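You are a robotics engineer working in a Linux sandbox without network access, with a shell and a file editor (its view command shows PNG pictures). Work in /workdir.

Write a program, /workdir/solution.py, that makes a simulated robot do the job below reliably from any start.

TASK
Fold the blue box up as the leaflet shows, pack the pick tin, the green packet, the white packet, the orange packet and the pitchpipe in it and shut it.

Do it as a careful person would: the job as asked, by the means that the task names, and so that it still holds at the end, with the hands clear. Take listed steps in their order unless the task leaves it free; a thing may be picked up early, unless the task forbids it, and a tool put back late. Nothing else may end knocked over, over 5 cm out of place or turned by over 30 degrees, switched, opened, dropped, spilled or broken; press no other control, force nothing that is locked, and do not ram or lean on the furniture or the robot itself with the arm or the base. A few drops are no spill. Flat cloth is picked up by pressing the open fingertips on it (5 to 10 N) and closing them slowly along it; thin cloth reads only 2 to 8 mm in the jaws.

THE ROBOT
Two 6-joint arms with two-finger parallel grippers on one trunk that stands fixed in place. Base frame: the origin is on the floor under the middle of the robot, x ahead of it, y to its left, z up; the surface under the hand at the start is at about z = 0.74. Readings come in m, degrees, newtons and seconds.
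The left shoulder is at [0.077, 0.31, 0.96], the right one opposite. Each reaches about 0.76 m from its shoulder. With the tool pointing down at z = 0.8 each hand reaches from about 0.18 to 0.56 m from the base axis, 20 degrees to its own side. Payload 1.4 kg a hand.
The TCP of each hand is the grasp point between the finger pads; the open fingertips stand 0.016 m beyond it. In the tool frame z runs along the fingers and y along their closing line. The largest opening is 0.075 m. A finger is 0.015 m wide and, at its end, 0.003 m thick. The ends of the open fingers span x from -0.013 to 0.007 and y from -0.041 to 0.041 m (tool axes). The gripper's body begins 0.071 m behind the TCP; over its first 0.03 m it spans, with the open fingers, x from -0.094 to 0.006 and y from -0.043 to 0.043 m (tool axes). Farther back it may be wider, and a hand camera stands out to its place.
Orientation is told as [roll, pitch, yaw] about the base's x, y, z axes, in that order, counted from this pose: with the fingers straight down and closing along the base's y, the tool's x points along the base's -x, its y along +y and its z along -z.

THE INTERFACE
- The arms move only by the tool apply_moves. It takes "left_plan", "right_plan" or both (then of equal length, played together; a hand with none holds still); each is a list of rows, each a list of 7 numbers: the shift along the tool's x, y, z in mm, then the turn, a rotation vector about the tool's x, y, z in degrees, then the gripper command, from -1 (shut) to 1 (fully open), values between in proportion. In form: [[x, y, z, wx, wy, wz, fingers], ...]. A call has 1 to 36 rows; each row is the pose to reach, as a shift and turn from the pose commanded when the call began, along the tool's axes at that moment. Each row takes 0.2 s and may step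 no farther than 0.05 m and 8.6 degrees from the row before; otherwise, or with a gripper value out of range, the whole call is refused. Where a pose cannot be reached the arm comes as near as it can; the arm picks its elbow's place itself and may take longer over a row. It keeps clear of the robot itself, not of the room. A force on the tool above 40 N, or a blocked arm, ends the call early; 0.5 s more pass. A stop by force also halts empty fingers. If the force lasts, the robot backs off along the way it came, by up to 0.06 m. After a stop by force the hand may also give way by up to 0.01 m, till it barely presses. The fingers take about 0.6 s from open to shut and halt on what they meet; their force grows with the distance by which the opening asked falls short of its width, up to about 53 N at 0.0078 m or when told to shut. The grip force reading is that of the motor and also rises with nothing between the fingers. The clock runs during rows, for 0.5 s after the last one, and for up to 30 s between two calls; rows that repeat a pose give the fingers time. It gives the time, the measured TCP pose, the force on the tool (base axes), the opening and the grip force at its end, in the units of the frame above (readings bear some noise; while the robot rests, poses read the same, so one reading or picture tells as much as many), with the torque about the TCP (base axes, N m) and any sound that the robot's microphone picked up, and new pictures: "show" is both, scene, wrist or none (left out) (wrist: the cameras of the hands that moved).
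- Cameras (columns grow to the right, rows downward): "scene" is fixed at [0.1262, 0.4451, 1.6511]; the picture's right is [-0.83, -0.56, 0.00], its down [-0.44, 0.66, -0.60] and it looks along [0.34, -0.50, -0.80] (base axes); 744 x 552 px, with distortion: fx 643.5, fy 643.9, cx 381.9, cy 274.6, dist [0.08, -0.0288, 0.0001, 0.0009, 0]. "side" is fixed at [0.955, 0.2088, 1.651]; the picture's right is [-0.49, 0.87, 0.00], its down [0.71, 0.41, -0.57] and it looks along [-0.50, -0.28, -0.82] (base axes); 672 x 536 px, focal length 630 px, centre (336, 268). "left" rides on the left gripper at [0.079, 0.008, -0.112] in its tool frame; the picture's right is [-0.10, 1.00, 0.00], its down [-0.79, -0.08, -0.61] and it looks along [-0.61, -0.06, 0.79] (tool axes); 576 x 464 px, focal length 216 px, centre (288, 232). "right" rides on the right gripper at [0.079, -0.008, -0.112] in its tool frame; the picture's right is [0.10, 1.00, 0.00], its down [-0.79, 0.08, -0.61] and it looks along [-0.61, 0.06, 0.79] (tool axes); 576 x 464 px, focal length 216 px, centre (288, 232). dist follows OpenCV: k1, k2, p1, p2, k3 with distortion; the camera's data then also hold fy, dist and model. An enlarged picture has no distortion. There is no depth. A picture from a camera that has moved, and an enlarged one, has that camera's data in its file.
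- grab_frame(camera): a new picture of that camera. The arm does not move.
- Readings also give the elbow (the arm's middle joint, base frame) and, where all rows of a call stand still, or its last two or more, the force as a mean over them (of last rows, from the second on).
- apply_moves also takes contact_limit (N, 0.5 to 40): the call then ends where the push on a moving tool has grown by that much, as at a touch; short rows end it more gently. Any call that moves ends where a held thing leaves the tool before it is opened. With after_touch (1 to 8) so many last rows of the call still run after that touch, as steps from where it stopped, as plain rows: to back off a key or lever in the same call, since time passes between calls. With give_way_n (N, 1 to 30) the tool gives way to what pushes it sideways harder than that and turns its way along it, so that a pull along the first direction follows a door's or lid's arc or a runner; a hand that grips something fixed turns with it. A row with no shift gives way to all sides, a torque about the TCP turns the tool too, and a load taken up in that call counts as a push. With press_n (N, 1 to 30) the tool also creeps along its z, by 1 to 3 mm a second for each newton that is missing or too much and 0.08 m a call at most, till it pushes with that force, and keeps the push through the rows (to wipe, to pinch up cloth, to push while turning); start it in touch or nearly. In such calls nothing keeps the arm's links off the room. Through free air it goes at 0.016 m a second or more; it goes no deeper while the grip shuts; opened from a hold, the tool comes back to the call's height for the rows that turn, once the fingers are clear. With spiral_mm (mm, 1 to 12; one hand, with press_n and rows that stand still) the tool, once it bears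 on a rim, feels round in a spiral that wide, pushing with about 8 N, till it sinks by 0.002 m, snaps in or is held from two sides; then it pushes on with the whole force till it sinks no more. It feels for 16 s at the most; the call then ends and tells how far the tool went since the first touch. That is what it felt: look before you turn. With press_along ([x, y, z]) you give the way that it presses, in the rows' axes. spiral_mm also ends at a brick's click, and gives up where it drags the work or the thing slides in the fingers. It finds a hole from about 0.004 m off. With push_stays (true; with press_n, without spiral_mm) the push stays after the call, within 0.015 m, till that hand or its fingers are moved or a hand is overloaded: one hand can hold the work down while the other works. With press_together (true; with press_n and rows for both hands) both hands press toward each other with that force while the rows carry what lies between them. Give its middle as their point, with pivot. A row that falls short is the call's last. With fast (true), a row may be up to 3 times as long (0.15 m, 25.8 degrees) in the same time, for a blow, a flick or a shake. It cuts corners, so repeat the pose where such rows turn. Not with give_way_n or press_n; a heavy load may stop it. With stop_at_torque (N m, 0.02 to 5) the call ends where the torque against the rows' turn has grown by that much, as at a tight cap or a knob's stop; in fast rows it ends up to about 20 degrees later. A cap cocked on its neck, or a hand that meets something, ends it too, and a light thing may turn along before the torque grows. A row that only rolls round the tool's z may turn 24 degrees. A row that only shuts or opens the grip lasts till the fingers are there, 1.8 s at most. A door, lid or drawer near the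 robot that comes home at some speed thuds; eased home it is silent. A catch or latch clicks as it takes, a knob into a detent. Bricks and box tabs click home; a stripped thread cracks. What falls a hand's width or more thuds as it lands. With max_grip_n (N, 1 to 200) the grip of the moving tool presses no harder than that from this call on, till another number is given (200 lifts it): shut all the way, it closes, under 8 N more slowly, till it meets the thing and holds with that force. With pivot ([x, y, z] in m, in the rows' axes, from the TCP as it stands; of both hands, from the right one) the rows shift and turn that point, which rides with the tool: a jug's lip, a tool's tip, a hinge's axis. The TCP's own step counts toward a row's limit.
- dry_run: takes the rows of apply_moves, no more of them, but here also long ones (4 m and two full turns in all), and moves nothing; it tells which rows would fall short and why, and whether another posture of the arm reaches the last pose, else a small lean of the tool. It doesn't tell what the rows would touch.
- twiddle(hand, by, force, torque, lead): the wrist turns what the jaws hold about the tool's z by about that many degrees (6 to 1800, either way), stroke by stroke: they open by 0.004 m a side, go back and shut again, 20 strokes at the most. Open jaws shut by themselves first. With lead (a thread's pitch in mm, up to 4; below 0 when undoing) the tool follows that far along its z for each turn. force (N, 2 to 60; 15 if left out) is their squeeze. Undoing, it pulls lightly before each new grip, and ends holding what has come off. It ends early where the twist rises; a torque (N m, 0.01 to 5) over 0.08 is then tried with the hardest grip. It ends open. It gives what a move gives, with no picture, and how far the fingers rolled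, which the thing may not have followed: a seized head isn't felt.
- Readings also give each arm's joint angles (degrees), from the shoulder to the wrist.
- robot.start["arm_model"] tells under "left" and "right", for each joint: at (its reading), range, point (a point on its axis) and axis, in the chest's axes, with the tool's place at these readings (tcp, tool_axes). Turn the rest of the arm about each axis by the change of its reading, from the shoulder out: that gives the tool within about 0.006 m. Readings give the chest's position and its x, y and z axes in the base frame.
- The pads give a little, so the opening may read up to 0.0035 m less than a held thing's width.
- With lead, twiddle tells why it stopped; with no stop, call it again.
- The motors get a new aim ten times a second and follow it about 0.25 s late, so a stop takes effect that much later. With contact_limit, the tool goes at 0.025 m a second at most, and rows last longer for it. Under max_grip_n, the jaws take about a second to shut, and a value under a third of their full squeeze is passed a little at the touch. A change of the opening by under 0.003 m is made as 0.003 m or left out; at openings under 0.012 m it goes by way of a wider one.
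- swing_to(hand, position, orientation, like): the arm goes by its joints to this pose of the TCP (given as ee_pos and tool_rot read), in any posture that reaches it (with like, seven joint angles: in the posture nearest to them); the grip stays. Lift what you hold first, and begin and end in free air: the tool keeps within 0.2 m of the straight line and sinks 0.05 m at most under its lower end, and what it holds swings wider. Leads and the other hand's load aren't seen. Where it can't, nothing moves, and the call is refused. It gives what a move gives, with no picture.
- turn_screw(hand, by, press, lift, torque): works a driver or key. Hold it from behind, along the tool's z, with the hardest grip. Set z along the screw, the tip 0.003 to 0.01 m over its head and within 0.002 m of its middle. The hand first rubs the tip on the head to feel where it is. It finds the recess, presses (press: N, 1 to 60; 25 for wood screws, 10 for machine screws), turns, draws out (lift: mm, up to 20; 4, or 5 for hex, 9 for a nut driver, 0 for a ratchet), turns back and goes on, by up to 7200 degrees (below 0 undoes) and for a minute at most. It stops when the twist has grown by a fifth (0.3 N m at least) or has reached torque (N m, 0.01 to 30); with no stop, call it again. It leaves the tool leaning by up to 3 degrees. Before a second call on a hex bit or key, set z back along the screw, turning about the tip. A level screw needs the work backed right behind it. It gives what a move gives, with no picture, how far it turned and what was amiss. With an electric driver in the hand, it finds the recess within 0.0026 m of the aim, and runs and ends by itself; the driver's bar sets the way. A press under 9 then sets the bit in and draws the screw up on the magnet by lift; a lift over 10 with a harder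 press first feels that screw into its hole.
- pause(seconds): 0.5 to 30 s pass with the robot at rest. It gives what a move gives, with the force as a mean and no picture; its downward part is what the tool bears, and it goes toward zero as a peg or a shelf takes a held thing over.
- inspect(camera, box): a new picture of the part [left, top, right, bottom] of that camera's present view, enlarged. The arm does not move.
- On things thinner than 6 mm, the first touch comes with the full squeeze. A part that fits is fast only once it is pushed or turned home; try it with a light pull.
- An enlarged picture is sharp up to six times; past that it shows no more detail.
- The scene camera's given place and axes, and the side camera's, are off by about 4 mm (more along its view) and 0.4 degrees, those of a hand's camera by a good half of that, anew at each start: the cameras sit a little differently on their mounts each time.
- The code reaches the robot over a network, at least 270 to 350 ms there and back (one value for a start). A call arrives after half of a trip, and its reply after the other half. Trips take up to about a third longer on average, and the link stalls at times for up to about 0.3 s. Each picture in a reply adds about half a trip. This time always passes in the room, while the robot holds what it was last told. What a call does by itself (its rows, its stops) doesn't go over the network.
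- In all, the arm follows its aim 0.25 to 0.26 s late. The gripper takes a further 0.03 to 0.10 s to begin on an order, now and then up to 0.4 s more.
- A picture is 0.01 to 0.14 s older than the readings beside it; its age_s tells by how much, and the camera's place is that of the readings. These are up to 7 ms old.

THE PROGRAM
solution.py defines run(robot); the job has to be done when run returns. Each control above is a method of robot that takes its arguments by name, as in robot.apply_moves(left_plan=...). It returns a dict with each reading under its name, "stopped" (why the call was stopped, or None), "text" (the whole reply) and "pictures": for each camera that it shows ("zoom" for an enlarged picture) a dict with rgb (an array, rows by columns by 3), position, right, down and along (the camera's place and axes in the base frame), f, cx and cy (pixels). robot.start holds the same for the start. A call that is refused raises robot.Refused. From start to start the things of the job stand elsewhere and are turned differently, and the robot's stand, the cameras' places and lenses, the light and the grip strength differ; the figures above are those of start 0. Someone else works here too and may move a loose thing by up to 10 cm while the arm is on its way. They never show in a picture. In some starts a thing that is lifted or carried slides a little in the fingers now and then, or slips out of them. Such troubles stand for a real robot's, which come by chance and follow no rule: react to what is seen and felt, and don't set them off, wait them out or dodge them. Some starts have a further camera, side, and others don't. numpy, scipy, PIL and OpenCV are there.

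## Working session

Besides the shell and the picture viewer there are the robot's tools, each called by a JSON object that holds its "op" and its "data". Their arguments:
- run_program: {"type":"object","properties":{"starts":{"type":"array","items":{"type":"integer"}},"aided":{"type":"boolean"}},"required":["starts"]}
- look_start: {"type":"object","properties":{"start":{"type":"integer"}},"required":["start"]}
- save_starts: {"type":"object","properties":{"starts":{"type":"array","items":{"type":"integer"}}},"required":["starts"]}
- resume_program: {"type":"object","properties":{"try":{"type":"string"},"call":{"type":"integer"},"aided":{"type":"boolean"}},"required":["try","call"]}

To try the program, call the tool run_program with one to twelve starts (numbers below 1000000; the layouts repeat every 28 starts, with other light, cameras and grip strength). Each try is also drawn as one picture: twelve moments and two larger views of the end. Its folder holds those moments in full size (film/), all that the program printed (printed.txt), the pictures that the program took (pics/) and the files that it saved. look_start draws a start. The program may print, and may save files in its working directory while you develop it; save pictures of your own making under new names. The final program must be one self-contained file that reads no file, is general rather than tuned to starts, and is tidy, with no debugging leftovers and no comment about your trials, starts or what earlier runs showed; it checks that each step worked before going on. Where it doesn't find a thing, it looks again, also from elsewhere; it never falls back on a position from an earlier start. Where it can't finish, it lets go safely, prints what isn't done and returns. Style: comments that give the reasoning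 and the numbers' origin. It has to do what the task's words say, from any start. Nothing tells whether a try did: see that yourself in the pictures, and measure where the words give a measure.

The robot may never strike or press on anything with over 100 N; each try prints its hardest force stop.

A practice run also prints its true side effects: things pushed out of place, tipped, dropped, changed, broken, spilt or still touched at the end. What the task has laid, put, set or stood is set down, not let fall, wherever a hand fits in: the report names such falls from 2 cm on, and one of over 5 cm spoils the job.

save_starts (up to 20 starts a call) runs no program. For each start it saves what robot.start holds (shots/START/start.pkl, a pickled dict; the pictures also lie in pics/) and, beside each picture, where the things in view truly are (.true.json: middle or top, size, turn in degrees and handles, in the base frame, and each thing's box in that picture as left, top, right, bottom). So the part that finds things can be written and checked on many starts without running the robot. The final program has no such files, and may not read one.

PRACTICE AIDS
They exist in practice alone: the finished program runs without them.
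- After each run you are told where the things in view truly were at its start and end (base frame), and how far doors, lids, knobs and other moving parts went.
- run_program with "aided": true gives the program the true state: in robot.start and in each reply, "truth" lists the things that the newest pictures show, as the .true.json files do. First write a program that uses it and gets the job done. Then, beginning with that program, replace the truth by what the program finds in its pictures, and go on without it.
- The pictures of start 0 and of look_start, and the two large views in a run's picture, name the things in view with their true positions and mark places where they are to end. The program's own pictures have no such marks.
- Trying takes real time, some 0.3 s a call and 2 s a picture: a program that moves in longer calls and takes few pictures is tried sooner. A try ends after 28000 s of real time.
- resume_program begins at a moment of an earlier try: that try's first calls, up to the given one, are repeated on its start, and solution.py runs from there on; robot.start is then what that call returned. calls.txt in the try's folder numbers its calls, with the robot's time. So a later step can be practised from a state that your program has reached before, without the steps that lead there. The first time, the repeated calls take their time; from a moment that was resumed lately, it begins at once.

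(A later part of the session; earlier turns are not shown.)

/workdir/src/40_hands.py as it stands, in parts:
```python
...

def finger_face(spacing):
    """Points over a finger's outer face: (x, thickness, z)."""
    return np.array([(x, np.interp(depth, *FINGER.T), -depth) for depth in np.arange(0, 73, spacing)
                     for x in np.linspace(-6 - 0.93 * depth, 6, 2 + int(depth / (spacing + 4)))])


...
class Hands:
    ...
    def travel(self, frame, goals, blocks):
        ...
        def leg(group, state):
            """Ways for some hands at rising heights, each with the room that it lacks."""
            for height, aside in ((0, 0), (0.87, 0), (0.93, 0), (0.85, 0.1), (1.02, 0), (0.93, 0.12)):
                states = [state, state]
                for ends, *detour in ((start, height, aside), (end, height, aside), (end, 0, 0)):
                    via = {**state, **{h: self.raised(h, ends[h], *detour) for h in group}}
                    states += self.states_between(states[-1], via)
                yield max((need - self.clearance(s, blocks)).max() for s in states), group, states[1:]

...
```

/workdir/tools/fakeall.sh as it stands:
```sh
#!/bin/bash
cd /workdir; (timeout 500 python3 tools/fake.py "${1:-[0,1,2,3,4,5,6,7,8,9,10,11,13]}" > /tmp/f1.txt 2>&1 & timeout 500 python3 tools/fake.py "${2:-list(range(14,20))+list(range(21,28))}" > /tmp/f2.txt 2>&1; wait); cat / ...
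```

```bash
cd /workdir && python3 - <<'EOF'
import sys; sys.path.insert(0,'tools'); from sub import sub
sub('40_hands.py',[("            for height, aside in ((0, 0), (0.87, 0), (0.93, 0), (0.85, 0.1), (1.02, 0), (0.93, 0.12)):\n",
"            for height, aside in DETOURS:\n"),
("\n\ndef finger_face(spacing):","\n# Ways through the air, the lowest first: the height to go up to, and how far toward the hand's side.\nDETOURS = ((0, 0), (0.87, 0), (0.93, 0), (0.85, 0.1), (1.02, 0), (0.93, 0.12), (1.0, 0.12), (1.0, 0.2))\n\n\ndef finger_face(spacing):")])
EOF
WHY=1 tools/fakeall.sh | cut -c1-260
```

```text
0 0 0 596s 206 8 T12 ^57 ^57 ^15 wh:102 ^57 ^57 ^15 pi:241 ^57 | swing_lid/hands:10palm-fin[[-74,64,60],[-57,-34,139]] tuck_flap/hands:8cam-fin[[82,-11,22],[-62,-20,69]]
1 -0.05 -0.05 607s 207 5 T8 ^15 wh:85 ^26 pi:141 ^57 ^57 ^57 ^57 ^57 | bear/hands:9m5b-neck[[-94,109,10],[-94,-107,17]] bear/ease left:-4 swing_lid/hands:10palm-fin[[-74,64,60],[-57,-34,139]] tuck_flap/hands:8cam-fin[[82,-11,21],[-62,-20,69]]
2 0.05 -0.05 710s 250 11 T8 ^15 pi:134 ^15 gr:45 ^15 wh:40 ^15 pi:85 ^57 ^57 ^15 wh:261 ^57 ^57 ^57 | survey/ease left:-4 carry/brush:-3m5ar20[  99  539 1009] sweep/brush:3m4l147[562  11 759] swing_lid/hands:10palm-fin[[-74,64,60],[-57,-34,139]] tuck_flap/hand
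3 0.05 0 638s 230 9 T12 ^15 wh:60 ^15 pi:122 ^57 ^57 ^15 wh:204 ^57 ^57 ^15 pi:301 ^57 | swing_lid/hands:10palm-fin[[-74,64,60],[-57,-34,139]] tuck_flap/hands:8cam-fin[[82,-12,21],[-62,-20,69]]
4 0 0 590s 202 5 T12 ^15 pi:100 ^57 ^57 ^57 ^57 ^57 | swing_lid/hands:10palm-fin[[-74,64,60],[-57,-34,139]] tuck_flap/hands:8cam-fin[[82,-11,22],[-62,-20,69]]
5 0 0 634s 230 11 T12 ^26 pi:141 ^57 ^15 gr:242 ^57 ^15 wh:102 ^57 ^15 or:128 ^57 ^57 | carry*/brush:4finl163[391 195 812] carry/brush:4finl165[391 195 762] swing_lid/hands:10palm-fin[[-74,64,60],[-57,-34,139]] tuck_flap/hands:8cam-fin[[82,-11,22],[-62,-20,69]
6 0 0 643s 230 7 T12 ^15 gr:60 ^15 wh:60 ^15 pi:170 ^57 ^57 ^15 wh:261 ^57 ^57 ^57 | swing_lid/hands:10palm-fin[[-74,64,60],[-57,-34,139]] tuck_flap/hands:8cam-fin[[82,-11,22],[-62,-20,69]]
7 0 -0.1 710s 248 12 T12 ^15 pi:80 ^26 gr:200 ^15 wh:72 ^57 ^57 ^15 wh:100 ^57 ^15 or:161 ^57 ^57 | carry/brush:3finr184[  99  539 1009] sweep/brush:-0m4l148[542 -15 754] turn_ear/ease left:-6 swing_lid/hands:10palm-fin[[-74,64,60],[-57,-34,139]] tuck_flap/han
8 0 -0.1 683s 244 10 T12 ^15 pi:126 ^15 gr:72 ^15 pi:100 ^57 ^15 gr:209 ^57 ^15 wh:85 ^57 ^57 ^57 | survey/ease left:-4 sweep/brush:-0m4l138[542 -15 754] turn_ear/ease left:-6 swing_lid/hands:10palm-fin[[-74,64,60],[-57,-34,139]] tuck_flap/hands:8cam-fin[[82,-
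9 -0.05 -0.05 593s 208 6 T12 ^15 wh:45 ^57 ^57 ^57 ^15 or:146 ^57 ^57 | swing_lid/hands:10palm-fin[[-74,64,60],[-57,-34,139]] tuck_flap/hands:8cam-fin[[82,-11,21],[-62,-20,69]]
10 0 0 579s 197 5 T12 ^15 pi:80 ^57 ^57 ^57 ^57 ^57 | carry/bench:3caml125[398 160 758] swing_lid/hands:10palm-fin[[-74,64,60],[-57,-34,139]] tuck_flap/hands:8cam-fin[[82,-11,22],[-62,-20,69]]
11 0 -0.05 626s 221 7 T12 ^15 pi:45 ^15 pi:152 ^57 ^57 ^57 ^15 or:146 ^57 ^57 | swing_lid/hands:10palm-fin[[-74,64,60],[-57,-34,139]] tuck_flap/hands:8cam-fin[[82,-11,21],[-62,-20,69]]
13 0 -0.1 638s 218 8 T10 ^15 gr:20 ^57 ^15 gr:57 ^57 ^57 ^57 ^57 | survey/ease left:-4 carry/brush:2finr153[  99  539 1009] sweep/brush:-0m4l127[542 -15 754] turn_ear/ease left:-6 swing_lid/hands:10palm-fin[[-74,64,60],[-57,-34,139]] tuck_flap/hands:8cam-fin[[
14 -0.05 -0.05 598s 208 5 T12 ^15 wh:100 ^57 ^15 gr:82 ^57 ^57 ^57 ^57 | carry/brush:6caml143[361 136 786] swing_lid/hands:10palm-fin[[-74,64,60],[-57,-34,139]] tuck_flap/hands:8cam-fin[[82,-11,21],[-62,-20,69]]
15 0 -0.05 625s 220 8 T12 ^15 wh:60 ^57 ^26 gr:310 ^57 ^57 ^15 or:301 ^57 ^57 | swing_lid/hands:10palm-fin[[-74,64,60],[-57,-34,139]] tuck_flap/hands:8cam-fin[[82,-11,21],[-62,-20,69]]
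16 0 0 609s 211 6 T12 ^15 pi:45 ^15 pi:128 ^57 ^57 ^57 ^57 ^57 | swing_lid/hands:10palm-fin[[-74,64,60],[-57,-34,139]] tuck_flap/hands:8cam-fin[[82,-11,22],[-62,-20,69]]
17 -0.05 0 573s 194 5 T12 ^15 pi:113 ^57 ^57 ^57 ^57 ^57 | swing_lid/hands:10palm-fin[[-74,64,60],[-57,-34,139]] tuck_flap/hands:8cam-fin[[82,-11,22],[-62,-20,69]]
18 0 0 652s 226 7 T12 ^15 wh:45 ^15 or:60 ^57 ^57 ^15 wh:243 ^57 ^57 ^57 | carry*/brush:5finr148[  99  539 1009] carry/brush:5finr149[  99  539 1009] drag/hands:8m5b-m5a[[-79,130,12],[-117,-75,15]] swing_lid/hands:10palm-fin[[-74,64,60],[-57,-34,139]] tuck_fla
19 0 0 604s 204 6 T12 ^57 ^15 gr:72 ^57 ^57 ^57 ^57 | swing_lid/hands:10palm-fin[[-74,64,60],[-57,-34,139]] tuck_flap/hands:8cam-fin[[82,-11,22],[-62,-20,69]]
21 0 0 620s 213 6 T10 ^15 gr:152 ^57 ^57 ^15 wh:283 ^57 ^57 ^57 | swing_lid/hands:10palm-fin[[-74,64,60],[-57,-34,139]] tuck_flap/hands:8cam-fin[[82,-11,22],[-62,-20,69]]
22 0 0 618s 214 8 T12 ^57 ^15 gr:224 ^57 ^57 ^15 or:301 ^57 ^57 | swing_lid/hands:10palm-fin[[-74,64,60],[-57,-34,139]] tuck_flap/hands:8cam-fin[[82,-11,22],[-62,-20,69]]
23 0.05 0 623s 221 9 T12 ^26 pi:310 ^57 ^26 gr:172 ^57 ^57 ^26 or:251 ^57 ^57 | swing_lid/hands:10palm-fin[[-74,64,60],[-57,-34,139]] tuck_flap/hands:8cam-fin[[82,-12,21],[-62,-20,69]]
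24 0 0 648s 224 8 T12 ^15 or:63 ^26 pi:170 ^57 ^26 gr:122 ^57 ^57 ^57 ^57 | tour*/hands:11m5b-m5a[[-117,136,89],[-145,-90,89]] swing_lid/hands:10palm-fin[[-74,64,60],[-57,-34,139]] tuck_flap/hands:8cam-fin[[82,-11,22],[-62,-20,69]]
25 0 -0.05 612s 212 6 T12 ^15 gr:28 ^57 ^15 gr:190 ^57 ^57 ^57 ^57 | carry*/wall:5finr185[  99  539 1009] carry/wall:5finr187[  99  539 1009] swing_lid/hands:10palm-fin[[-74,64,60],[-57,-34,139]] tuck_flap/hands:8cam-fin[[82,-11,21],[-62,-20,69]]
26 0.05 -0.05 632s 223 8 T12 ^15 gr:57 ^15 pi:89 ^57 ^57 ^15 wh:267 ^57 ^57 ^57 | sweep/brush:2m4l124[562  11 759] swing_lid/hands:10palm-fin[[-74,64,60],[-57,-34,139]] tuck_flap/hands:8cam-fin[[82,-11,21],[-62,-20,69]]
27 -0.05 -0.1 609s 206 7 T12 ^57 ^15 gr:144 ^57 ^57 wh:80 ^57 ^57 ^57 | drag/ease right:-4 turn_ear/ease left:-6 swing_lid/hands:10palm-fin[[-74,64,60],[-57,-34,139]] tuck_flap/hands:8cam-fin[[82,-11,21],[-62,-20,69]]
```

```bash
cd /workdir && cat dev.sh b.sh && ./dev.sh "STOP=None" && tail -3 solution.py && cat tools/l3.sh tools/l2.sh tools/lg.sh
```

```text
#!/bin/bash
# dev.sh [python settings]
cd /workdir; (echo "import os; os.environ['OMP_NUM_THREADS']=os.environ['OPENBLAS_NUM_THREADS']='1'"; cat src/[1-9]*.py; echo "$1") > solution.py; python3 -m py_compile solution.py
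#!/bin/bash
cd /workdir; cat "$@" > solution.py; python3 -m py_compile solution.py
        if step.__name__==STOP: break
    sys.stdout.write(res+'\n')
STOP=None
#!/bin/bash
# l3.sh run: one line per step: calls, then the main events
python3 - $1 <<'P'
import sys,re,collections
ev=[];last=None
for l in open(f'/workdir/runs/{sys.argv[1]}/log.txt',errors='ignore'):
    w=l.split()
    if not w: continue
    if l.startswith('>> END'): print(f'{w[2]}@{w[4]}:',' '.join(ev)[:330]); ev=[]
    elif l.startswith('>> Could'): ev.append('!'+re.search(r'\((.{0,28})',l)[1].split(')')[0]+'!')
    elif l.startswith('>> NOT') or l.startswith('>> CRASH'): print(' '.join(ev)[:400],l.strip()[:70]); ev=[]
    elif l.startswith('>> '):
        if 'RESYNC' not in l: ev.append('{'+l[3:30].strip()+'}')
    elif 'LOOK until' in l: ev.append('['+','.join(x for x in w[7:] if re.match(r'[a-z]+:',x) and not x.startswith(('top','inner:9','inner:10')))+']' if 'FAILED' not in l else '[FAILED]'); last=None
    elif len(w)>1 and w[1].split(':')[0] in('prise','sweep','drag','tow','lift_front','lock_front','press_wall','roll_tray','fork_flap','swing_lid','tuck_flap','press_lid','carry'):
        k=w[1].split(':')[0]
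        if k!=last: ev.append(k)
        last=k
    elif 'LOOK settle' in l: last=None
    if 'click' in l: ev.append('CLICK')
if ev: print(' '.join(ev)[:400])
P
#!/bin/bash
# l2.sh run from to [width]: compact log without travel looks
/workdir/tools/lg.sh $1 $2 $3 260 | grep -av "^[0-9]* let_go\|^[0-9]* rise:\|LOOK [^u]" | sed -E 's/the commanded pose.*//; s/\(the readings.*//; s/stopped in row/ST/; s/the force on the tool passed its limit//; s/^([0-9]+) [a-z_]*:([0-9]+)/\1:\2/; s/LOOK until:[0-9]+ [0-9]+p [0-9.]+s/L/; s/ real=.*//' | cut -c1-${4:-170}
#!/bin/bash
# lg.sh run from to : condensed log
f=/workdir/runs/$1/log.txt
if [ -z "$2" ]; then grep -a "^>>\|LOOK until\|FAILED\|stopped\|reach" $f | sed 's/LOOK until:[0-9]* //; s/ real=.*//; s/[0-9]p [0-9.]*s //' | cut -c1-170; else awk -v a=$2 -v b=$3 '{if($1+0>0)n=$1+0; if(n>=a&&n<=b)print}' $f | cut -c1-${4:-170}; fi
```

{"op": "resume_program", "data": {"try": "089_start53", "call": 222, "aided": true}}

```text
start 53: the program ran to its end; ended at 832 s after 193 calls; force stops 0; side effects: none; picture: runs/092_start53/film.png
truly, at the start (base frame, m): blue box middle [0.388, -0.14, 0.741], turned -70.0 degrees; pick tin middle [0.54, 0.153, 0.748], turned 110.0 degrees; blue box inside top [0.39, -0.14, 0.743], turned -70.0 degrees; green packet middle [0.622, 0.075, 0.749], turned -95.0 degrees; white packet middle [0.395, 0.075, 0.748], turned 52.0 degrees; orange packet middle [0.486, -0.364, 0.75], turned 164.0 degrees; pitchpipe middle [0.328, -0.418, 0.748], turned -157.0 degrees; hand brush middle [0.405, 0.335, 0.889], turned -88.0 degrees; blue box right front ear middle [0.333, -0.277, 0.741], turned to -0.0 degrees (shut 90.0, open 0.0); blue box right side middle [0.425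, -0.244, 0.741], turned to 0.0 degrees (shut 90.0, open 0.0); sponge middle [0.402, 0.625, 0.866]; blue box front wall middle [0.299, -0.172, 0.741], turned to -0.0 degrees (shut 90.0, open 0.0); blue box wall top middle [0.273, -0.181, 0.741], turned to -0.0 degrees (shut 90.0, open 0.0); blue box inner wall middle [0.248, -0.19, 0.741], turned to -0.0 degrees (shut 90.0, open 0.0); blue box right back ear middle [0.514, -0.212, 0.741], turned to 0.0 degrees (shut 90.0, open 0.0); sanding block middle [0.485, 0.625, 0.865], turned -84.0 degrees
truly, at the end (base frame, m): blue box middle [0.359, -0.108, 0.741], turned -93.0 degrees; pick tin middle [0.405, -0.074, 0.751], turned 89.0 degrees; blue box inside top [0.361, -0.108, 0.743], turned -93.0 degrees; green packet middle [0.344, -0.057, 0.752], turned 176.0 degrees; white packet middle [0.338, -0.105, 0.751], turned -3.0 degrees; orange packet middle [0.332, -0.154, 0.753], turned 177.0 degrees; pitchpipe middle [0.394, -0.15, 0.751], turned -160.0 degrees; blue box right front ear middle [0.288, -0.162, 0.765], turned to 89.6 degrees (shut 90.0, open 0.0); blue box right lid wing middle [0.36, -0.189, 0.77], turned to 94.1 degrees (shut 90.0, open 0.0); blue box right side middle [0.355, -0.194, 0.765], turned to 89.6 degrees (shut 90.0, open 0.0); blue box wall top middle [0.291, -0.104, 0.788], turned to 92.1 degrees (shut 90.0, open 0.0); blue box lid middle [0.366, -0.108, 0.787], turned to 93.4 degrees (shut 90.0, open 0.0); blue box lid flap middle [0.299, -0.105, 0.767], turned to 86.2 degrees (shut 90.0, open 0.0); blue box front wall middle [0.288, -0.104, 0.765], turned to 89.4 degrees (shut 90.0, open 0.0); blue box inner wall middle [0.295, -0.104, 0.765], turned to 87.0 degrees (shut 90.0, open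 0.0); blue box right back ear middle [0.424, -0.171, 0.765], turned to 90.4 degrees (shut 90.0, open 0.0)
truly, parts that move: blue box right front ear turns from 90 (shut) to 0 (open) degrees: -0 at the start, -32.2 to 155.1 on the way, 89.6 at the end; blue box right side turns from 90 (shut) to 0 (open) degrees: 0 at the start, -0.1 to 147.8 on the way, 89.6 at the end; blue box front wall turns from 90 (shut) to 0 (open) degrees: -0 at the start, -0 to 90.5 on the way, 89.4 at the end; blue box wall top turns from 90 (shut) to 0 (open) degrees: -0 at the start, -0 to 96.7 on the way, 92.1 at the end; blue box inner wall turns from 90 (shut) to 0 (open) degrees: -0 at the start, -0 to 109.9 on the way, 87 at the end; blue box right back ear turns from 90 (shut) to 0 (open) degrees: 0 at the start, -32.1 to 161.6 on the way, 90.4 at the end; blue box left side turns from 90 (shut) to 0 (open) degrees: 0 at the start, -0.1 to 147.4 on the way, 89.4 at the end; blue box left front ear turns from 90 (shut) to 0 (open) degrees: -0 at the start, -30.3 to 159.6 on the way, 89.6 at the end
done
```

```bash
cd /workdir && tools/l3.sh 092_start53; grep -a "fork_flap\|swing_lid\|tuck_flap\|press_lid" runs/092_start53/log.txt | cut -c1-190
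```

```text
fold_flap@237: fork_flap [back:5(33),flap:56(56)]
fold_wings@288: sweep [lw:12(12)] sweep [lw:97(97)] sweep [rw:21(22)] sweep [rw:94(94)]
pack@385: carry [] carry [] carry [] carry [] carry [] carry []
shut@414: swing_lid tuck_flap press_lid [back:87(88),lid:94(93),flap:69(86)]
travel_alone@415: 
223 fork_flap:1871 l(-27,21,81)w60F(-3,4,0) box(-4,7,1)1/0 
226 LOOK fork_flap:1871 3p 0.3s 596/569 e(-5,6)1.1 s(4,-0)-0
227 fork_flap:1873 l(-27,20,17)w60F(-1,1,2) box(-5,6,1)1/0 
228 fork_flap:1873 l(-32,22,1)w59F(1,1,29) box(-5,6,1)1/0 
229 fork_flap:1877 r(229,-35,98)w72F(1,1,1) box(-5,6,1)1/0 
230 fork_flap:1878 l(-32,22,1)w59F(1,2,28) r(233,-32,97)w57F(8,2,1) box(-5,6,1)1/0 flap:6 
231 fork_flap:1879 l(-32,22,1)w59F(1,2,28) r(253,-32,49)w48F(4,0,1) box(-5,6,1)0/0 flap:41 lid:2 
232 fork_flap:1881 l(-32,22,1)w59F(0,3,28) r(243,-32,33)w8F(2,0,4) box(-5,6,1)0/0 flap:101 lid:-1 
233 fork_flap:1882 l(-32,22,1)w59F(0,3,28) r(227,-36,123)w50F(3,1,-1) box(-5,6,1)0/0 flap:56 
234 fork_flap:1884 l(-26,82,75)w60F(5,-5,-2) box(-5,6,1)0/0 
386 swing_lid:2022 r(235,-50,124)w0F(7,3,1) box(-5,6,1)1/0 
387 swing_lid:2022 l(-69,56,81)w0F(-1,0,3) r(285,-32,88)w0F(5,2,0) box(-5,6,1)1/0 
390 LOOK swing_lid:2022 3p 0.3s 647/603 e(-5,6)0.5 s(-3,0)-1
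391 swing_lid:2023 l(-68,54,52)w0F(0,0,7) r(288,-32,41)w0F(-5,-1,1) box(-5,7,1)1/0 
392 swing_lid:2026 l(-68,54,52)w0F(0,1,6) box(-5,7,1)1/0 flap:70 lid:48 
393 swing_lid:2027 l(-77,124,76)w0F(2,-2,-3) box(-5,7,1)1/0 
394 swing_lid:2028 l(-77,124,76)w0F(1,-2,-2) r(-58,-29,117)w0F(-1,-1,2) box(-5,7,1)1/0 lid:54 
397 LOOK swing_lid:2029 3p 11.0s 485/380 e(-4,6)0.6 s(-5,1)-1 inner:94(87) back:92(7) lid:54(54) flap:44(70)
398 tuck_flap:2051 l(98,7,71)w55F(5,-3,0) r(-56,-30,117)w0F(0,0,1) box(-4,6,1)1/0 back:90 
399 tuck_flap:2052 l(92,-24,36)w55F(-6,4,1) box(-4,6,1)1/0 
400 tuck_flap:2053 l(83,-22,11)w55F(-3,4,19) r(-57,-30,116)w0F(-1,0,1) box(-4,6,1)2/0 flap:57 lid:61 
401 tuck_flap:2054 r(-48,-20,122)w29F(0,-1,0) box(-4,6,1)2/0 
402 tuck_flap:2055 l(83,-22,11)w55F(-1,4,18) r(-39,-23,93)w29F(-5,-1,-1) box(-3,4,1)3/0 flap:105 lid:68 
405 LOOK tuck_flap:2058 3p 0.5s 314/245 e(-4,7)0.8 s(-3,-2)1 lid:67(68) flap:112(105)
406 tuck_flap:2061 l(80,-22,11)w55F(-2,4,18) r(-41,-20,72)w29F(-4,1,3) box(-4,7,1)1/0 flap:123 lid:73 
407 tuck_flap:2062 l(80,-22,11)w55F(-1,5,19) r(-50,-16,60)w34F(0,-1,1) box(-5,7,1)1/0 flap:96 lid:82 
408 tuck_flap:2063 l(100,128,89)w49F(1,0,-1) r(-50,-16,60)w34F(0,0,0) box(-5,7,1)1/0 flap:94 
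409 tuck_flap:2065 l(100,128,89)w49F(0,0,-1) r(-52,-15,64)w34F(-1,-2,2) box(-6,7,1)1/0 flap:92 lid:85 
410 press_lid:2070 l(100,128,89)w49F(1,0,0) r(-58,-18,50)w34F(0,0,8) box(-6,7,1)1/0 flap:86 lid:93 
411 press_lid:2071 l(100,128,89)w49F(1,-1,-1) box(-6,7,1)1/0 back:88 rbe:90 
```

{"op": "run_program", "data": {"starts": [57,58,63,68,69,71,73,74,79,82,83,64], "aided": true}}

```text
start 57: the program ran to its end; ended at 807 s after 410 calls; force stops 0; side effects: none; picture: runs/093_start57/film.png
truly, at the start (base frame, m): blue box middle [0.332, -0.197, 0.741], turned -80.0 degrees; pick tin middle [0.269, 0.066, 0.748], turned 121.0 degrees; blue box inside top [0.334, -0.197, 0.743], turned -80.0 degrees; green packet middle [0.493, 0.144, 0.749], turned -139.0 degrees; white packet middle [0.403, 0.044, 0.748], turned -158.0 degrees; orange packet middle [0.582, -0.375, 0.75], turned -44.0 degrees; pitchpipe middle [0.342, -0.407, 0.748], turned 11.0 degrees; hand brush middle [0.355, 0.335, 0.889], turned -88.0 degrees; sponge middle [0.352, 0.625, 0.866]; blue box right side middle [0.351, -0.306, 0.741], turned to 0.0 degrees (shut 90.0, open 0.0); blue box front wall middle [0.238, -0.214, 0.741], turned to -0.0 degrees (shut 90.0, open 0.0); blue box right front ear middle [0.255, -0.322, 0.741], turned to -0.0 degrees (shut 90.0, open 0.0); blue box wall top middle [0.212, -0.218, 0.741], turned to -0.0 degrees (shut 90.0, open 0.0); maple blank middle [0.524, 0.52, 0.862], turned -90.0 degrees; blue box inner wall middle [0.186, -0.223, 0.741], turned to -0.0 degrees (shut 90.0, open 0.0); sanding block middle [0.435, 0.625, 0.865], turned -84.0 degrees
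truly, at the end (base frame, m): blue box middle [0.342, -0.117, 0.741], turned -91.0 degrees; pick tin middle [0.382, -0.082, 0.751], turned 90.0 degrees; blue box inside top [0.344, -0.117, 0.743], turned -91.0 degrees; green packet middle [0.323, -0.067, 0.752], turned 179.0 degrees; white packet middle [0.321, -0.117, 0.751], turned 179.0 degrees; orange packet middle [0.317, -0.167, 0.753], turned -2.0 degrees; pitchpipe middle [0.377, -0.159, 0.751], turned 10.0 degrees; blue box right lid wing middle [0.345, -0.199, 0.772], turned to 90.2 degrees (shut 90.0, open 0.0); blue box right side middle [0.341, -0.203, 0.765], turned to 89.2 degrees (shut 90.0, open 0.0); blue box right front ear middle [0.273, -0.173, 0.765], turned to 89.6 degrees (shut 90.0, open 0.0); sponge middle [0.352, 0.625, 0.866]; blue box wall top middle [0.274, -0.115, 0.788], turned to 90.7 degrees (shut 90.0, open 0.0); blue box lid middle [0.349, -0.117, 0.789], turned to 91.8 degrees (shut 90.0, open 0.0); blue box lid flap middle [0.282, -0.116, 0.771], turned to 87.6 degrees (shut 90.0, open 0.0); blue box front wall middle [0.27, -0.115, 0.765], turned to 89.4 degrees (shut 90.0, open 0.0); blue box inner wall middle [0.277, -0.115, 0.765], turned to 88.4 degrees (shut 90.0, open 0.0)
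truly, parts that move: blue box right side turns from 90 (shut) to 0 (open) degrees: 0 at the start, -0.1 to 146.8 on the way, 89.2 at the end; blue box front wall turns from 90 (shut) to 0 (open) degrees: -0 at the start, -0.6 to 90.5 on the way, 89.4 at the end; blue box right front ear turns from 90 (shut) to 0 (open) degrees: -0 at the start, -27.9 to 157 on the way, 89.6 at the end; blue box wall top turns from 90 (shut) to 0 (open) degrees: -0 at the start, -0 to 93.5 on the way, 90.7 at the end; blue box inner wall turns from 90 (shut) to 0 (open) degrees: -0 at the start, -0 to 111.4 on the way, 88.4 at the end; blue box back wall turns from 90 (shut) to 0 (open) degrees: -0 at the start, -0.1 to 90.5 on the way, 87.3 at the end; blue box right back ear turns from 90 (shut) to 0 (open) degrees: 0 at the start, -27.9 to 160.4 on the way, 89.7 at the end; blue box right lid wing turns from 90 (shut) to 0 (open) degrees: 0 at the start, 0 to 157.1 on the way, 90.2 at the end
done

start 58: the program ran to its end; ended at 163 s after 104 calls; force stops 0; side effects: none; picture: runs/093_start58/film.png
truly, at the start (base frame, m): blue box middle [0.457, -0.178, 0.741], turned -120.0 degrees; pick tin middle [0.551, -0.007, 0.748], turned -179.0 degrees; blue box inside top [0.459, -0.179, 0.743], turned -120.0 degrees; green packet middle [0.338, 0.058, 0.749], turned 90.0 degrees; white packet middle [0.659, 0.038, 0.748], turned -165.0 degrees; orange packet middle [0.352, -0.345, 0.75], turned -32.0 degrees; pitchpipe middle [0.517, -0.411, 0.748], turned 57.0 degrees; hand brush middle [0.455, 0.335, 0.889], turned -88.0 degrees; blue box right front ear middle [0.317, -0.224, 0.741], turned to -0.0 degrees (shut 90.0, open 0.0); blue box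 right side middle [0.401, -0.273, 0.741], turned to 0.0 degrees (shut 90.0, open 0.0); blue box front wall middle [0.375, -0.13, 0.741], turned to -0.0 degrees (shut 90.0, open 0.0); blue box wall top middle [0.352, -0.116, 0.741], turned to -0.0 degrees (shut 90.0, open 0.0); blue box inner wall middle [0.329, -0.103, 0.741], turned to 0.0 degrees (shut 90.0, open 0.0); sponge middle [0.452, 0.625, 0.866]; blue box right back ear middle [0.483, -0.321, 0.741], turned to 0.0 degrees (shut 90.0, open 0.0); blue box back wall middle [0.539, -0.226, 0.741], turned to -0.0 degrees (shut 90.0, open 0.0)
truly, at the end (base frame, m): blue box middle [0.457, -0.178, 0.742], turned -120.0 degrees; pick tin middle [0.491, 0.106, 0.748], turned 178.0 degrees; blue box inside top [0.458, -0.179, 0.743], turned -120.0 degrees; green packet middle [0.338, 0.058, 0.749], turned 90.0 degrees; white packet middle [0.659, 0.038, 0.748], turned -165.0 degrees; orange packet middle [0.352, -0.345, 0.75], turned -32.0 degrees; pitchpipe middle [0.517, -0.411, 0.748], turned 57.0 degrees; blue box right back ear middle [0.483, -0.321, 0.742], turned to 0.1 degrees (shut 90.0, open 0.0); blue box right lid wing middle [0.569, -0.359, 0.742], turned to -0.0 degrees (shut 90.0, open 0.0); blue box left front ear middle [0.429, -0.034, 0.742], turned to 0.0 degrees (shut 90.0, open 0.0); blue box back wall middle [0.539, -0.226, 0.742], turned to -0.0 degrees (shut 90.0, open 0.0); blue box left side middle [0.513, -0.083, 0.742], turned to 0.1 degrees (shut 90.0, open 0.0); blue box right side middle [0.401, -0.273, 0.742], turned to 0.1 degrees (shut 90.0, open 0.0); blue box lid middle [0.617, -0.272, 0.742], turned to 0.0 degrees (shut 90.0, open 0.0); hand brush middle [0.455, 0.335,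 0.889], turned -88.0 degrees; blue box left back ear middle [0.594, -0.131, 0.742], turned to 0.1 degrees (shut 90.0, open 0.0)
truly, parts that move: blue box right front ear turns from 90 (shut) to 0 (open) degrees: -0 at the start, -0 to -0 on the way, -0 at the end; blue box right side turns from 90 (shut) to 0 (open) degrees: 0 at the start, 0 to 0.1 on the way, 0.1 at the end; blue box front wall turns from 90 (shut) to 0 (open) degrees: -0 at the start, -0 to -0 on the way, 0 at the end; blue box wall top turns from 90 (shut) to 0 (open) degrees: -0 at the start, -0 to -0 on the way, -0 at the end; blue box inner wall turns from 90 (shut) to 0 (open) degrees: 0 at the start, 0 to 0 on the way, -0 at the end; blue box right back ear turns from 90 (shut) to 0 (open) degrees: 0 at the start, 0 to 0.1 on the way, 0.1 at the end; blue box back wall turns from 90 (shut) to 0 (open) degrees: -0 at the start, -0 to 0.1 on the way, -0 at the end; blue box left front ear turns from 90 (shut) to 0 (open) degrees: -0 at the start, -0 to -0 on the way, 0 at the end
NOT DONE lay_out: could not lay the blank out

start 63: the program ran to its end; ended at 927 s after 457 calls; force stops 0; side effects: none; picture: runs/093_start63/film.png
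truly, at the start (base frame, m): blue box middle [0.404, -0.213, 0.741], turned -75.0 degrees; pick tin middle [0.314, -0.007, 0.748], turned -144.0 degrees; blue box inside top [0.406, -0.213, 0.743], turned -75.0 degrees; green packet middle [0.399, -0.02, 0.749], turned -178.0 degrees; white packet middle [0.511, 0.041, 0.748], turned -38.0 degrees; orange packet middle [0.371, -0.473, 0.75], turned -128.0 degrees; pitchpipe middle [0.546, -0.389, 0.748], turned -28.0 degrees; hand brush middle [0.405, 0.285, 0.889], turned -88.0 degrees; blue box right front ear middle [0.339, -0.345, 0.741], turned to -0.0 degrees (shut 90.0, open 0.0); blue box right side middle [0.433, -0.32, 0.741], turned to 0.0 degrees (shut 90.0, open 0.0); blue box front wall middle [0.312, -0.238, 0.741], turned to -0.0 degrees (shut 90.0, open 0.0); sponge middle [0.402, 0.575, 0.866]; blue box wall top middle [0.286, -0.245, 0.741], turned to -0.0 degrees (shut 90.0, open 0.0); blue box inner wall middle [0.261, -0.252, 0.741], turned to -0.0 degrees (shut 90.0, open 0.0); blue box right back ear middle [0.524, -0.295, 0.741], turned to 0.0 degrees (shut 90.0, open 0.0); sanding block middle [0.485, 0.575, 0.865], turned -84.0 degrees
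truly, at the end (base frame, m): blue box middle [0.34, -0.146, 0.741], turned -92.0 degrees; pick tin middle [0.38, -0.109, 0.751], turned -91.0 degrees; blue box inside top [0.342, -0.146, 0.743], turned -92.0 degrees; green packet middle [0.319, -0.099, 0.752], turned 179.0 degrees; orange packet middle [0.309, -0.195, 0.753], turned 178.0 degrees; blue box right lid wing middle [0.342, -0.227, 0.77], turned to 92.0 degrees (shut 90.0, open 0.0); blue box right side middle [0.338, -0.232, 0.765], turned to 89.5 degrees (shut 90.0, open 0.0); blue box right front ear middle [0.27, -0.201, 0.765], turned to 89.6 degrees (shut 90.0, open 0.0); blue box wall top middle [0.271, -0.144, 0.788], turned to 92.9 degrees (shut 90.0, open 0.0); sponge middle [0.402, 0.575, 0.866]; blue box lid middle [0.347, -0.146, 0.788], turned to 93.0 degrees (shut 90.0, open 0.0); blue box lid flap middle [0.28, -0.144, 0.769], turned to 86.6 degrees (shut 90.0, open 0.0); blue box front wall middle [0.268, -0.144, 0.765], turned to 89.4 degrees (shut 90.0, open 0.0); blue box inner wall middle [0.275, -0.144, 0.765], turned to 86.2 degrees (shut 90.0, open 0.0); blue box back wall middle [0.413, -0.148, 0.765], turned to 87.3 degrees (shut 90.0, open 0.0); blue box left front ear middle [0.273, -0.086, 0.765], turned to 89.6 degrees (shut 90.0, open 0.0)
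truly, parts that move: blue box right front ear turns from 90 (shut) to 0 (open) degrees: -0 at the start, -29.1 to 158.5 on the way, 89.6 at the end; blue box right side turns from 90 (shut) to 0 (open) degrees: 0 at the start, 0 to 147.1 on the way, 89.5 at the end; blue box front wall turns from 90 (shut) to 0 (open) degrees: -0 at the start, -0 to 90.5 on the way, 89.4 at the end; blue box wall top turns from 90 (shut) to 0 (open) degrees: -0 at the start, -0 to 93.3 on the way, 92.9 at the end; blue box inner wall turns from 90 (shut) to 0 (open) degrees: -0 at the start, -0 to 108.8 on the way, 86.2 at the end; blue box right back ear turns from 90 (shut) to 0 (open) degrees: 0 at the start, -29.1 to 161.7 on the way, 89.4 at the end; blue box left front ear turns from 90 (shut) to 0 (open) degrees: -0 at the start, -29.7 to 159.6 on the way, 89.6 at the end; blue box left side turns from 90 (shut) to 0 (open) degrees: 0 at the start, -0.1 to 147.3 on the way, 89.5 at the end
done

start 68: the program ran to its end; ended at 1098 s after 538 calls; force stops 0; side effects: none; picture: runs/093_start68/film.png
truly, at the start (base frame, m): blue box middle [0.497, -0.065, 0.741], turned 103.0 degrees; pick tin middle [0.325, 0.131, 0.748], turned -163.0 degrees; blue box inside top [0.495, -0.065, 0.743], turned 103.0 degrees; green packet middle [0.389, 0.194, 0.749], turned 178.0 degrees; white packet middle [0.561, 0.166, 0.748], turned 45.0 degrees; orange packet middle [0.541, -0.273, 0.75], turned 169.0 degrees; pitchpipe middle [0.301, -0.283, 0.748], turned -106.0 degrees; hand brush middle [0.405, 0.385, 0.889], turned -88.0 degrees; blue box left lid wing middle [0.336, -0.204, 0.741], turned to 0.0 degrees (shut 90.0, open 0.0); blue box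 left back ear middle [0.429, -0.193, 0.741], turned to 0.0 degrees (shut 90.0, open 0.0); blue box lid middle [0.316, -0.106, 0.741], turned to 0.0 degrees (shut 90.0, open 0.0); blue box lid flap middle [0.233, -0.125, 0.741], turned to -0.0 degrees (shut 90.0, open 0.0); blue box back wall middle [0.404, -0.086, 0.741], turned to -0.0 degrees (shut 90.0, open 0.0); blue box left side middle [0.522, -0.172, 0.741], turned to 0.0 degrees (shut 90.0, open 0.0); blue box right lid wing middle [0.291, -0.009, 0.741], turned to 0.0 degrees (shut 90.0, open 0.0); sponge middle [0.402, 0.675, 0.866]
truly, at the end (base frame, m): blue box middle [0.353, -0.081, 0.741], turned -96.0 degrees; pick tin middle [0.398, -0.049, 0.751], turned -96.0 degrees; blue box inside top [0.355, -0.081, 0.743], turned -96.0 degrees; green packet middle [0.337, -0.028, 0.752], turned 172.0 degrees; white packet middle [0.33, -0.076, 0.751], turned -6.0 degrees; orange packet middle [0.327, -0.126, 0.753], turned 175.0 degrees; pitchpipe middle [0.384, -0.124, 0.751], turned -112.0 degrees; blue box left front ear middle [0.291, -0.017, 0.765], turned to 89.6 degrees (shut 90.0, open 0.0); blue box wall top middle [0.285, -0.074, 0.789], turned to 90.1 degrees (shut 90.0, open 0.0); blue box left side middle [0.362, 0.006, 0.765], turned to 89.2 degrees (shut 90.0, open 0.0); blue box right front ear middle [0.279, -0.131, 0.765], turned to 89.6 degrees (shut 90.0, open 0.0); blue box inner wall middle [0.289, -0.074, 0.765], turned to 89.0 degrees (shut 90.0, open 0.0); blue box front wall middle [0.282, -0.074, 0.765], turned to 89.4 degrees (shut 90.0, open 0.0); blue box right side middle [0.345, -0.167, 0.765], turned to 89.2 degrees (shut 90.0, open 0.0); blue box left back ear middle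 [0.435, -0.027, 0.765], turned to 72.6 degrees (shut 90.0, open 0.0); blue box right back ear middle [0.415, -0.147, 0.765], turned to 90.5 degrees (shut 90.0, open 0.0)
truly, parts that move: blue box left lid wing turns from 90 (shut) to 0 (open) degrees: 0 at the start, 0 to 171 on the way, 97.4 at the end; blue box left back ear turns from 90 (shut) to 0 (open) degrees: 0 at the start, -30.6 to 159.4 on the way, 72.6 at the end; blue box lid turns from 90 (shut) to 0 (open) degrees: 0 at the start, -1.2 to 1.9 on the way, -1.2 at the end; blue box lid flap turns from 90 (shut) to 0 (open) degrees: -0 at the start, -0 to 102.4 on the way, 56.6 at the end; blue box back wall turns from 90 (shut) to 0 (open) degrees: -0 at the start, -0.2 to 86.9 on the way, 10.2 at the end; blue box left side turns from 90 (shut) to 0 (open) degrees: 0 at the start, -0.1 to 147.5 on the way, 89.2 at the end; blue box right lid wing turns from 90 (shut) to 0 (open) degrees: 0 at the start, 0 to 157.1 on the way, 90.3 at the end; blue box right back ear turns from 90 (shut) to 0 (open) degrees: 0 at the start, -27.9 to 161.7 on the way, 90.5 at the end
NOT DONE shut: could not shut the lid

start 69: the program ran to its end; ended at 92 s after 52 calls; force stops 0; side effects: none; picture: runs/093_start69/film.png
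truly, at the start (base frame, m): blue box middle [0.414, -0.221, 0.741], turned -102.0 degrees; pick tin middle [0.296, 0.083, 0.748], turned -151.0 degrees; blue box inside top [0.416, -0.221, 0.743], turned -102.0 degrees; green packet middle [0.434, 0.068, 0.749], turned -38.0 degrees; white packet middle [0.564, 0.088, 0.748], turned -156.0 degrees; orange packet middle [0.306, -0.413, 0.75], turned 160.0 degrees; pitchpipe middle [0.421, -0.441, 0.748], turned 162.0 degrees; blue box right front ear middle [0.296, -0.308, 0.741], turned to -0.0 degrees (shut 90.0, open 0.0); blue box left front ear middle [0.342, -0.093, 0.741], turned to -0.0 degrees (shut 90.0, open 0.0); blue box right side middle [0.391, -0.328, 0.741], turned to 0.0 degrees (shut 90.0, open 0.0); blue box front wall middle [0.321, -0.201, 0.741], turned to -0.0 degrees (shut 90.0, open 0.0); blue box wall top middle [0.294, -0.195, 0.741], turned to -0.0 degrees (shut 90.0, open 0.0); blue box inner wall middle [0.269, -0.19, 0.741], turned to -0.0 degrees (shut 90.0, open 0.0); blue box left side middle [0.437, -0.113, 0.741], turned to 0.0 degrees (shut 90.0, open 0.0); blue box right back ear middle [0.484, -0.348, 0.741], turned to 0.0 degrees (shut 90.0, open 0.0); hand brush middle [0.405, 0.285, 0.889], turned -88.0 degrees
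truly, at the end (base frame, m): blue box middle [0.414, -0.221, 0.741], turned -102.0 degrees; pick tin middle [0.296, 0.083, 0.748], turned -151.0 degrees; blue box inside top [0.416, -0.221, 0.743], turned -102.0 degrees; green packet middle [0.434, 0.068, 0.749], turned -38.0 degrees; white packet middle [0.564, 0.088, 0.748], turned -156.0 degrees; orange packet middle [0.306, -0.413, 0.75], turned 160.0 degrees; pitchpipe middle [0.421, -0.441, 0.748], turned 162.0 degrees; blue box left front ear middle [0.342, -0.093, 0.742], turned to -0.0 degrees (shut 90.0, open 0.0); blue box left side middle [0.437, -0.113, 0.742], turned to 0.1 degrees (shut 90.0, open 0.0); blue box front wall middle [0.321, -0.201, 0.741], turned to 0.0 degrees (shut 90.0, open 0.0); blue box wall top middle [0.294, -0.195, 0.742], turned to -0.0 degrees (shut 90.0, open 0.0); blue box inner wall middle [0.269, -0.19, 0.741], turned to -0.0 degrees (shut 90.0, open 0.0); blue box left back ear middle [0.529, -0.133, 0.742], turned to 0.1 degrees (shut 90.0, open 0.0); blue box back wall middle [0.507, -0.241, 0.742], turned to 0.0 degrees (shut 90.0, open 0.0); blue box right side middle [0.391, -0.328, 0.742], turned to 0.1 degrees (shut 90.0, open 0.0); blue box right back ear middle [0.484, -0.348, 0.742], turned to 0.1 degrees (shut 90.0, open 0.0)
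truly, parts that move: blue box right front ear turns from 90 (shut) to 0 (open) degrees: -0 at the start, -0 to -0 on the way, -0 at the end; blue box left front ear turns from 90 (shut) to 0 (open) degrees: -0 at the start, -0 to -0 on the way, -0 at the end; blue box right side turns from 90 (shut) to 0 (open) degrees: 0 at the start, 0 to 0.1 on the way, 0.1 at the end; blue box front wall turns from 90 (shut) to 0 (open) degrees: -0 at the start, -0 to -0 on the way, 0 at the end; blue box wall top turns from 90 (shut) to 0 (open) degrees: -0 at the start, -0 to -0 on the way, -0 at the end; blue box inner wall turns from 90 (shut) to 0 (open) degrees: -0 at the start, -0 to -0 on the way, -0 at the end; blue box left side turns from 90 (shut) to 0 (open) degrees: 0 at the start, 0 to 0.1 on the way, 0.1 at the end; blue box right back ear turns from 90 (shut) to 0 (open) degrees: 0 at the start, 0 to 0.1 on the way, 0.1 at the end
NOT DONE lay_out: could not lay the blank out

start 71: the program ran to its end; ended at 816 s after 408 calls; force stops 0; side effects: none; picture: runs/093_start71/film.png
truly, at the start (base frame, m): blue box middle [0.402, -0.088, 0.741], turned -98.0 degrees; pick tin middle [0.36, 0.115, 0.748], turned 93.0 degrees; blue box inside top [0.404, -0.088, 0.743], turned -98.0 degrees; green packet middle [0.685, 0.144, 0.749], turned -45.0 degrees; white packet middle [0.577, 0.072, 0.748], turned 19.0 degrees; orange packet middle [0.712, -0.263, 0.75], turned 178.0 degrees; pitchpipe middle [0.501, -0.411, 0.748], turned -85.0 degrees; blue box right side middle [0.388, -0.197, 0.741], turned to 0.0 degrees (shut 90.0, open 0.0); blue box right front ear middle [0.291, -0.184, 0.741], turned to -0.0 degrees (shut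 90.0, open 0.0); blue box front wall middle [0.308, -0.075, 0.741], turned to -0.0 degrees (shut 90.0, open 0.0); blue box right back ear middle [0.482, -0.209, 0.741], turned to 0.0 degrees (shut 90.0, open 0.0); blue box wall top middle [0.281, -0.071, 0.741], turned to -0.0 degrees (shut 90.0, open 0.0); blue box inner wall middle [0.255, -0.068, 0.741], turned to -0.0 degrees (shut 90.0, open 0.0); blue box back wall middle [0.497, -0.1, 0.741], turned to -0.0 degrees (shut 90.0, open 0.0); blue box left front ear middle [0.32, 0.034, 0.741], turned to -0.0 degrees (shut 90.0, open 0.0); hand brush middle [0.405, 0.335, 0.889], turned -88.0 degrees
truly, at the end (base frame, m): blue box middle [0.36, -0.12, 0.741], turned -89.0 degrees; pick tin middle [0.396, -0.083, 0.751], turned 91.0 degrees; blue box inside top [0.362, -0.12, 0.743], turned -89.0 degrees; green packet middle [0.338, -0.07, 0.752], turned 2.0 degrees; white packet middle [0.335, -0.12, 0.751], turned 1.0 degrees; orange packet middle [0.335, -0.17, 0.753], turned 180.0 degrees; pitchpipe middle [0.397, -0.161, 0.751], turned -86.0 degrees; blue box right lid wing middle [0.366, -0.201, 0.772], turned to 91.3 degrees (shut 90.0, open 0.0); blue box right side middle [0.362, -0.207, 0.765], turned to 89.2 degrees (shut 90.0, open 0.0); blue box wall top middle [0.292, -0.121, 0.789], turned to 90.3 degrees (shut 90.0, open 0.0); blue box lid middle [0.367, -0.12, 0.789], turned to 91.9 degrees (shut 90.0, open 0.0); blue box lid flap middle [0.3, -0.121, 0.771], turned to 87.5 degrees (shut 90.0, open 0.0); blue box front wall middle [0.288, -0.121, 0.765], turned to 89.4 degrees (shut 90.0, open 0.0); blue box inner wall middle [0.296, -0.121, 0.765], turned to 88.9 degrees (shut 90.0, open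 0.0); blue box right back ear middle [0.43, -0.179, 0.765], turned to 89.4 degrees (shut 90.0, open 0.0); blue box back wall middle [0.433, -0.118, 0.765], turned to 87.2 degrees (shut 90.0, open 0.0)
truly, parts that move: blue box right side turns from 90 (shut) to 0 (open) degrees: 0 at the start, -0.1 to 146.3 on the way, 89.2 at the end; blue box right front ear turns from 90 (shut) to 0 (open) degrees: -0 at the start, -27.9 to 160.6 on the way, 89.6 at the end; blue box front wall turns from 90 (shut) to 0 (open) degrees: -0 at the start, -0.1 to 90.5 on the way, 89.4 at the end; blue box right back ear turns from 90 (shut) to 0 (open) degrees: 0 at the start, -27.9 to 162.5 on the way, 89.4 at the end; blue box wall top turns from 90 (shut) to 0 (open) degrees: -0 at the start, -0 to 94.3 on the way, 90.3 at the end; blue box inner wall turns from 90 (shut) to 0 (open) degrees: -0 at the start, -0 to 109.9 on the way, 88.9 at the end; blue box back wall turns from 90 (shut) to 0 (open) degrees: -0 at the start, -0.1 to 90.6 on the way, 87.2 at the end; blue box left front ear turns from 90 (shut) to 0 (open) degrees: -0 at the start, -40.5 to 156.4 on the way, 89.6 at the end
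done

start 73: the program ran to its end; ended at 845 s after 474 calls; force stops 0; side effects: none; picture: runs/093_start73/film.png
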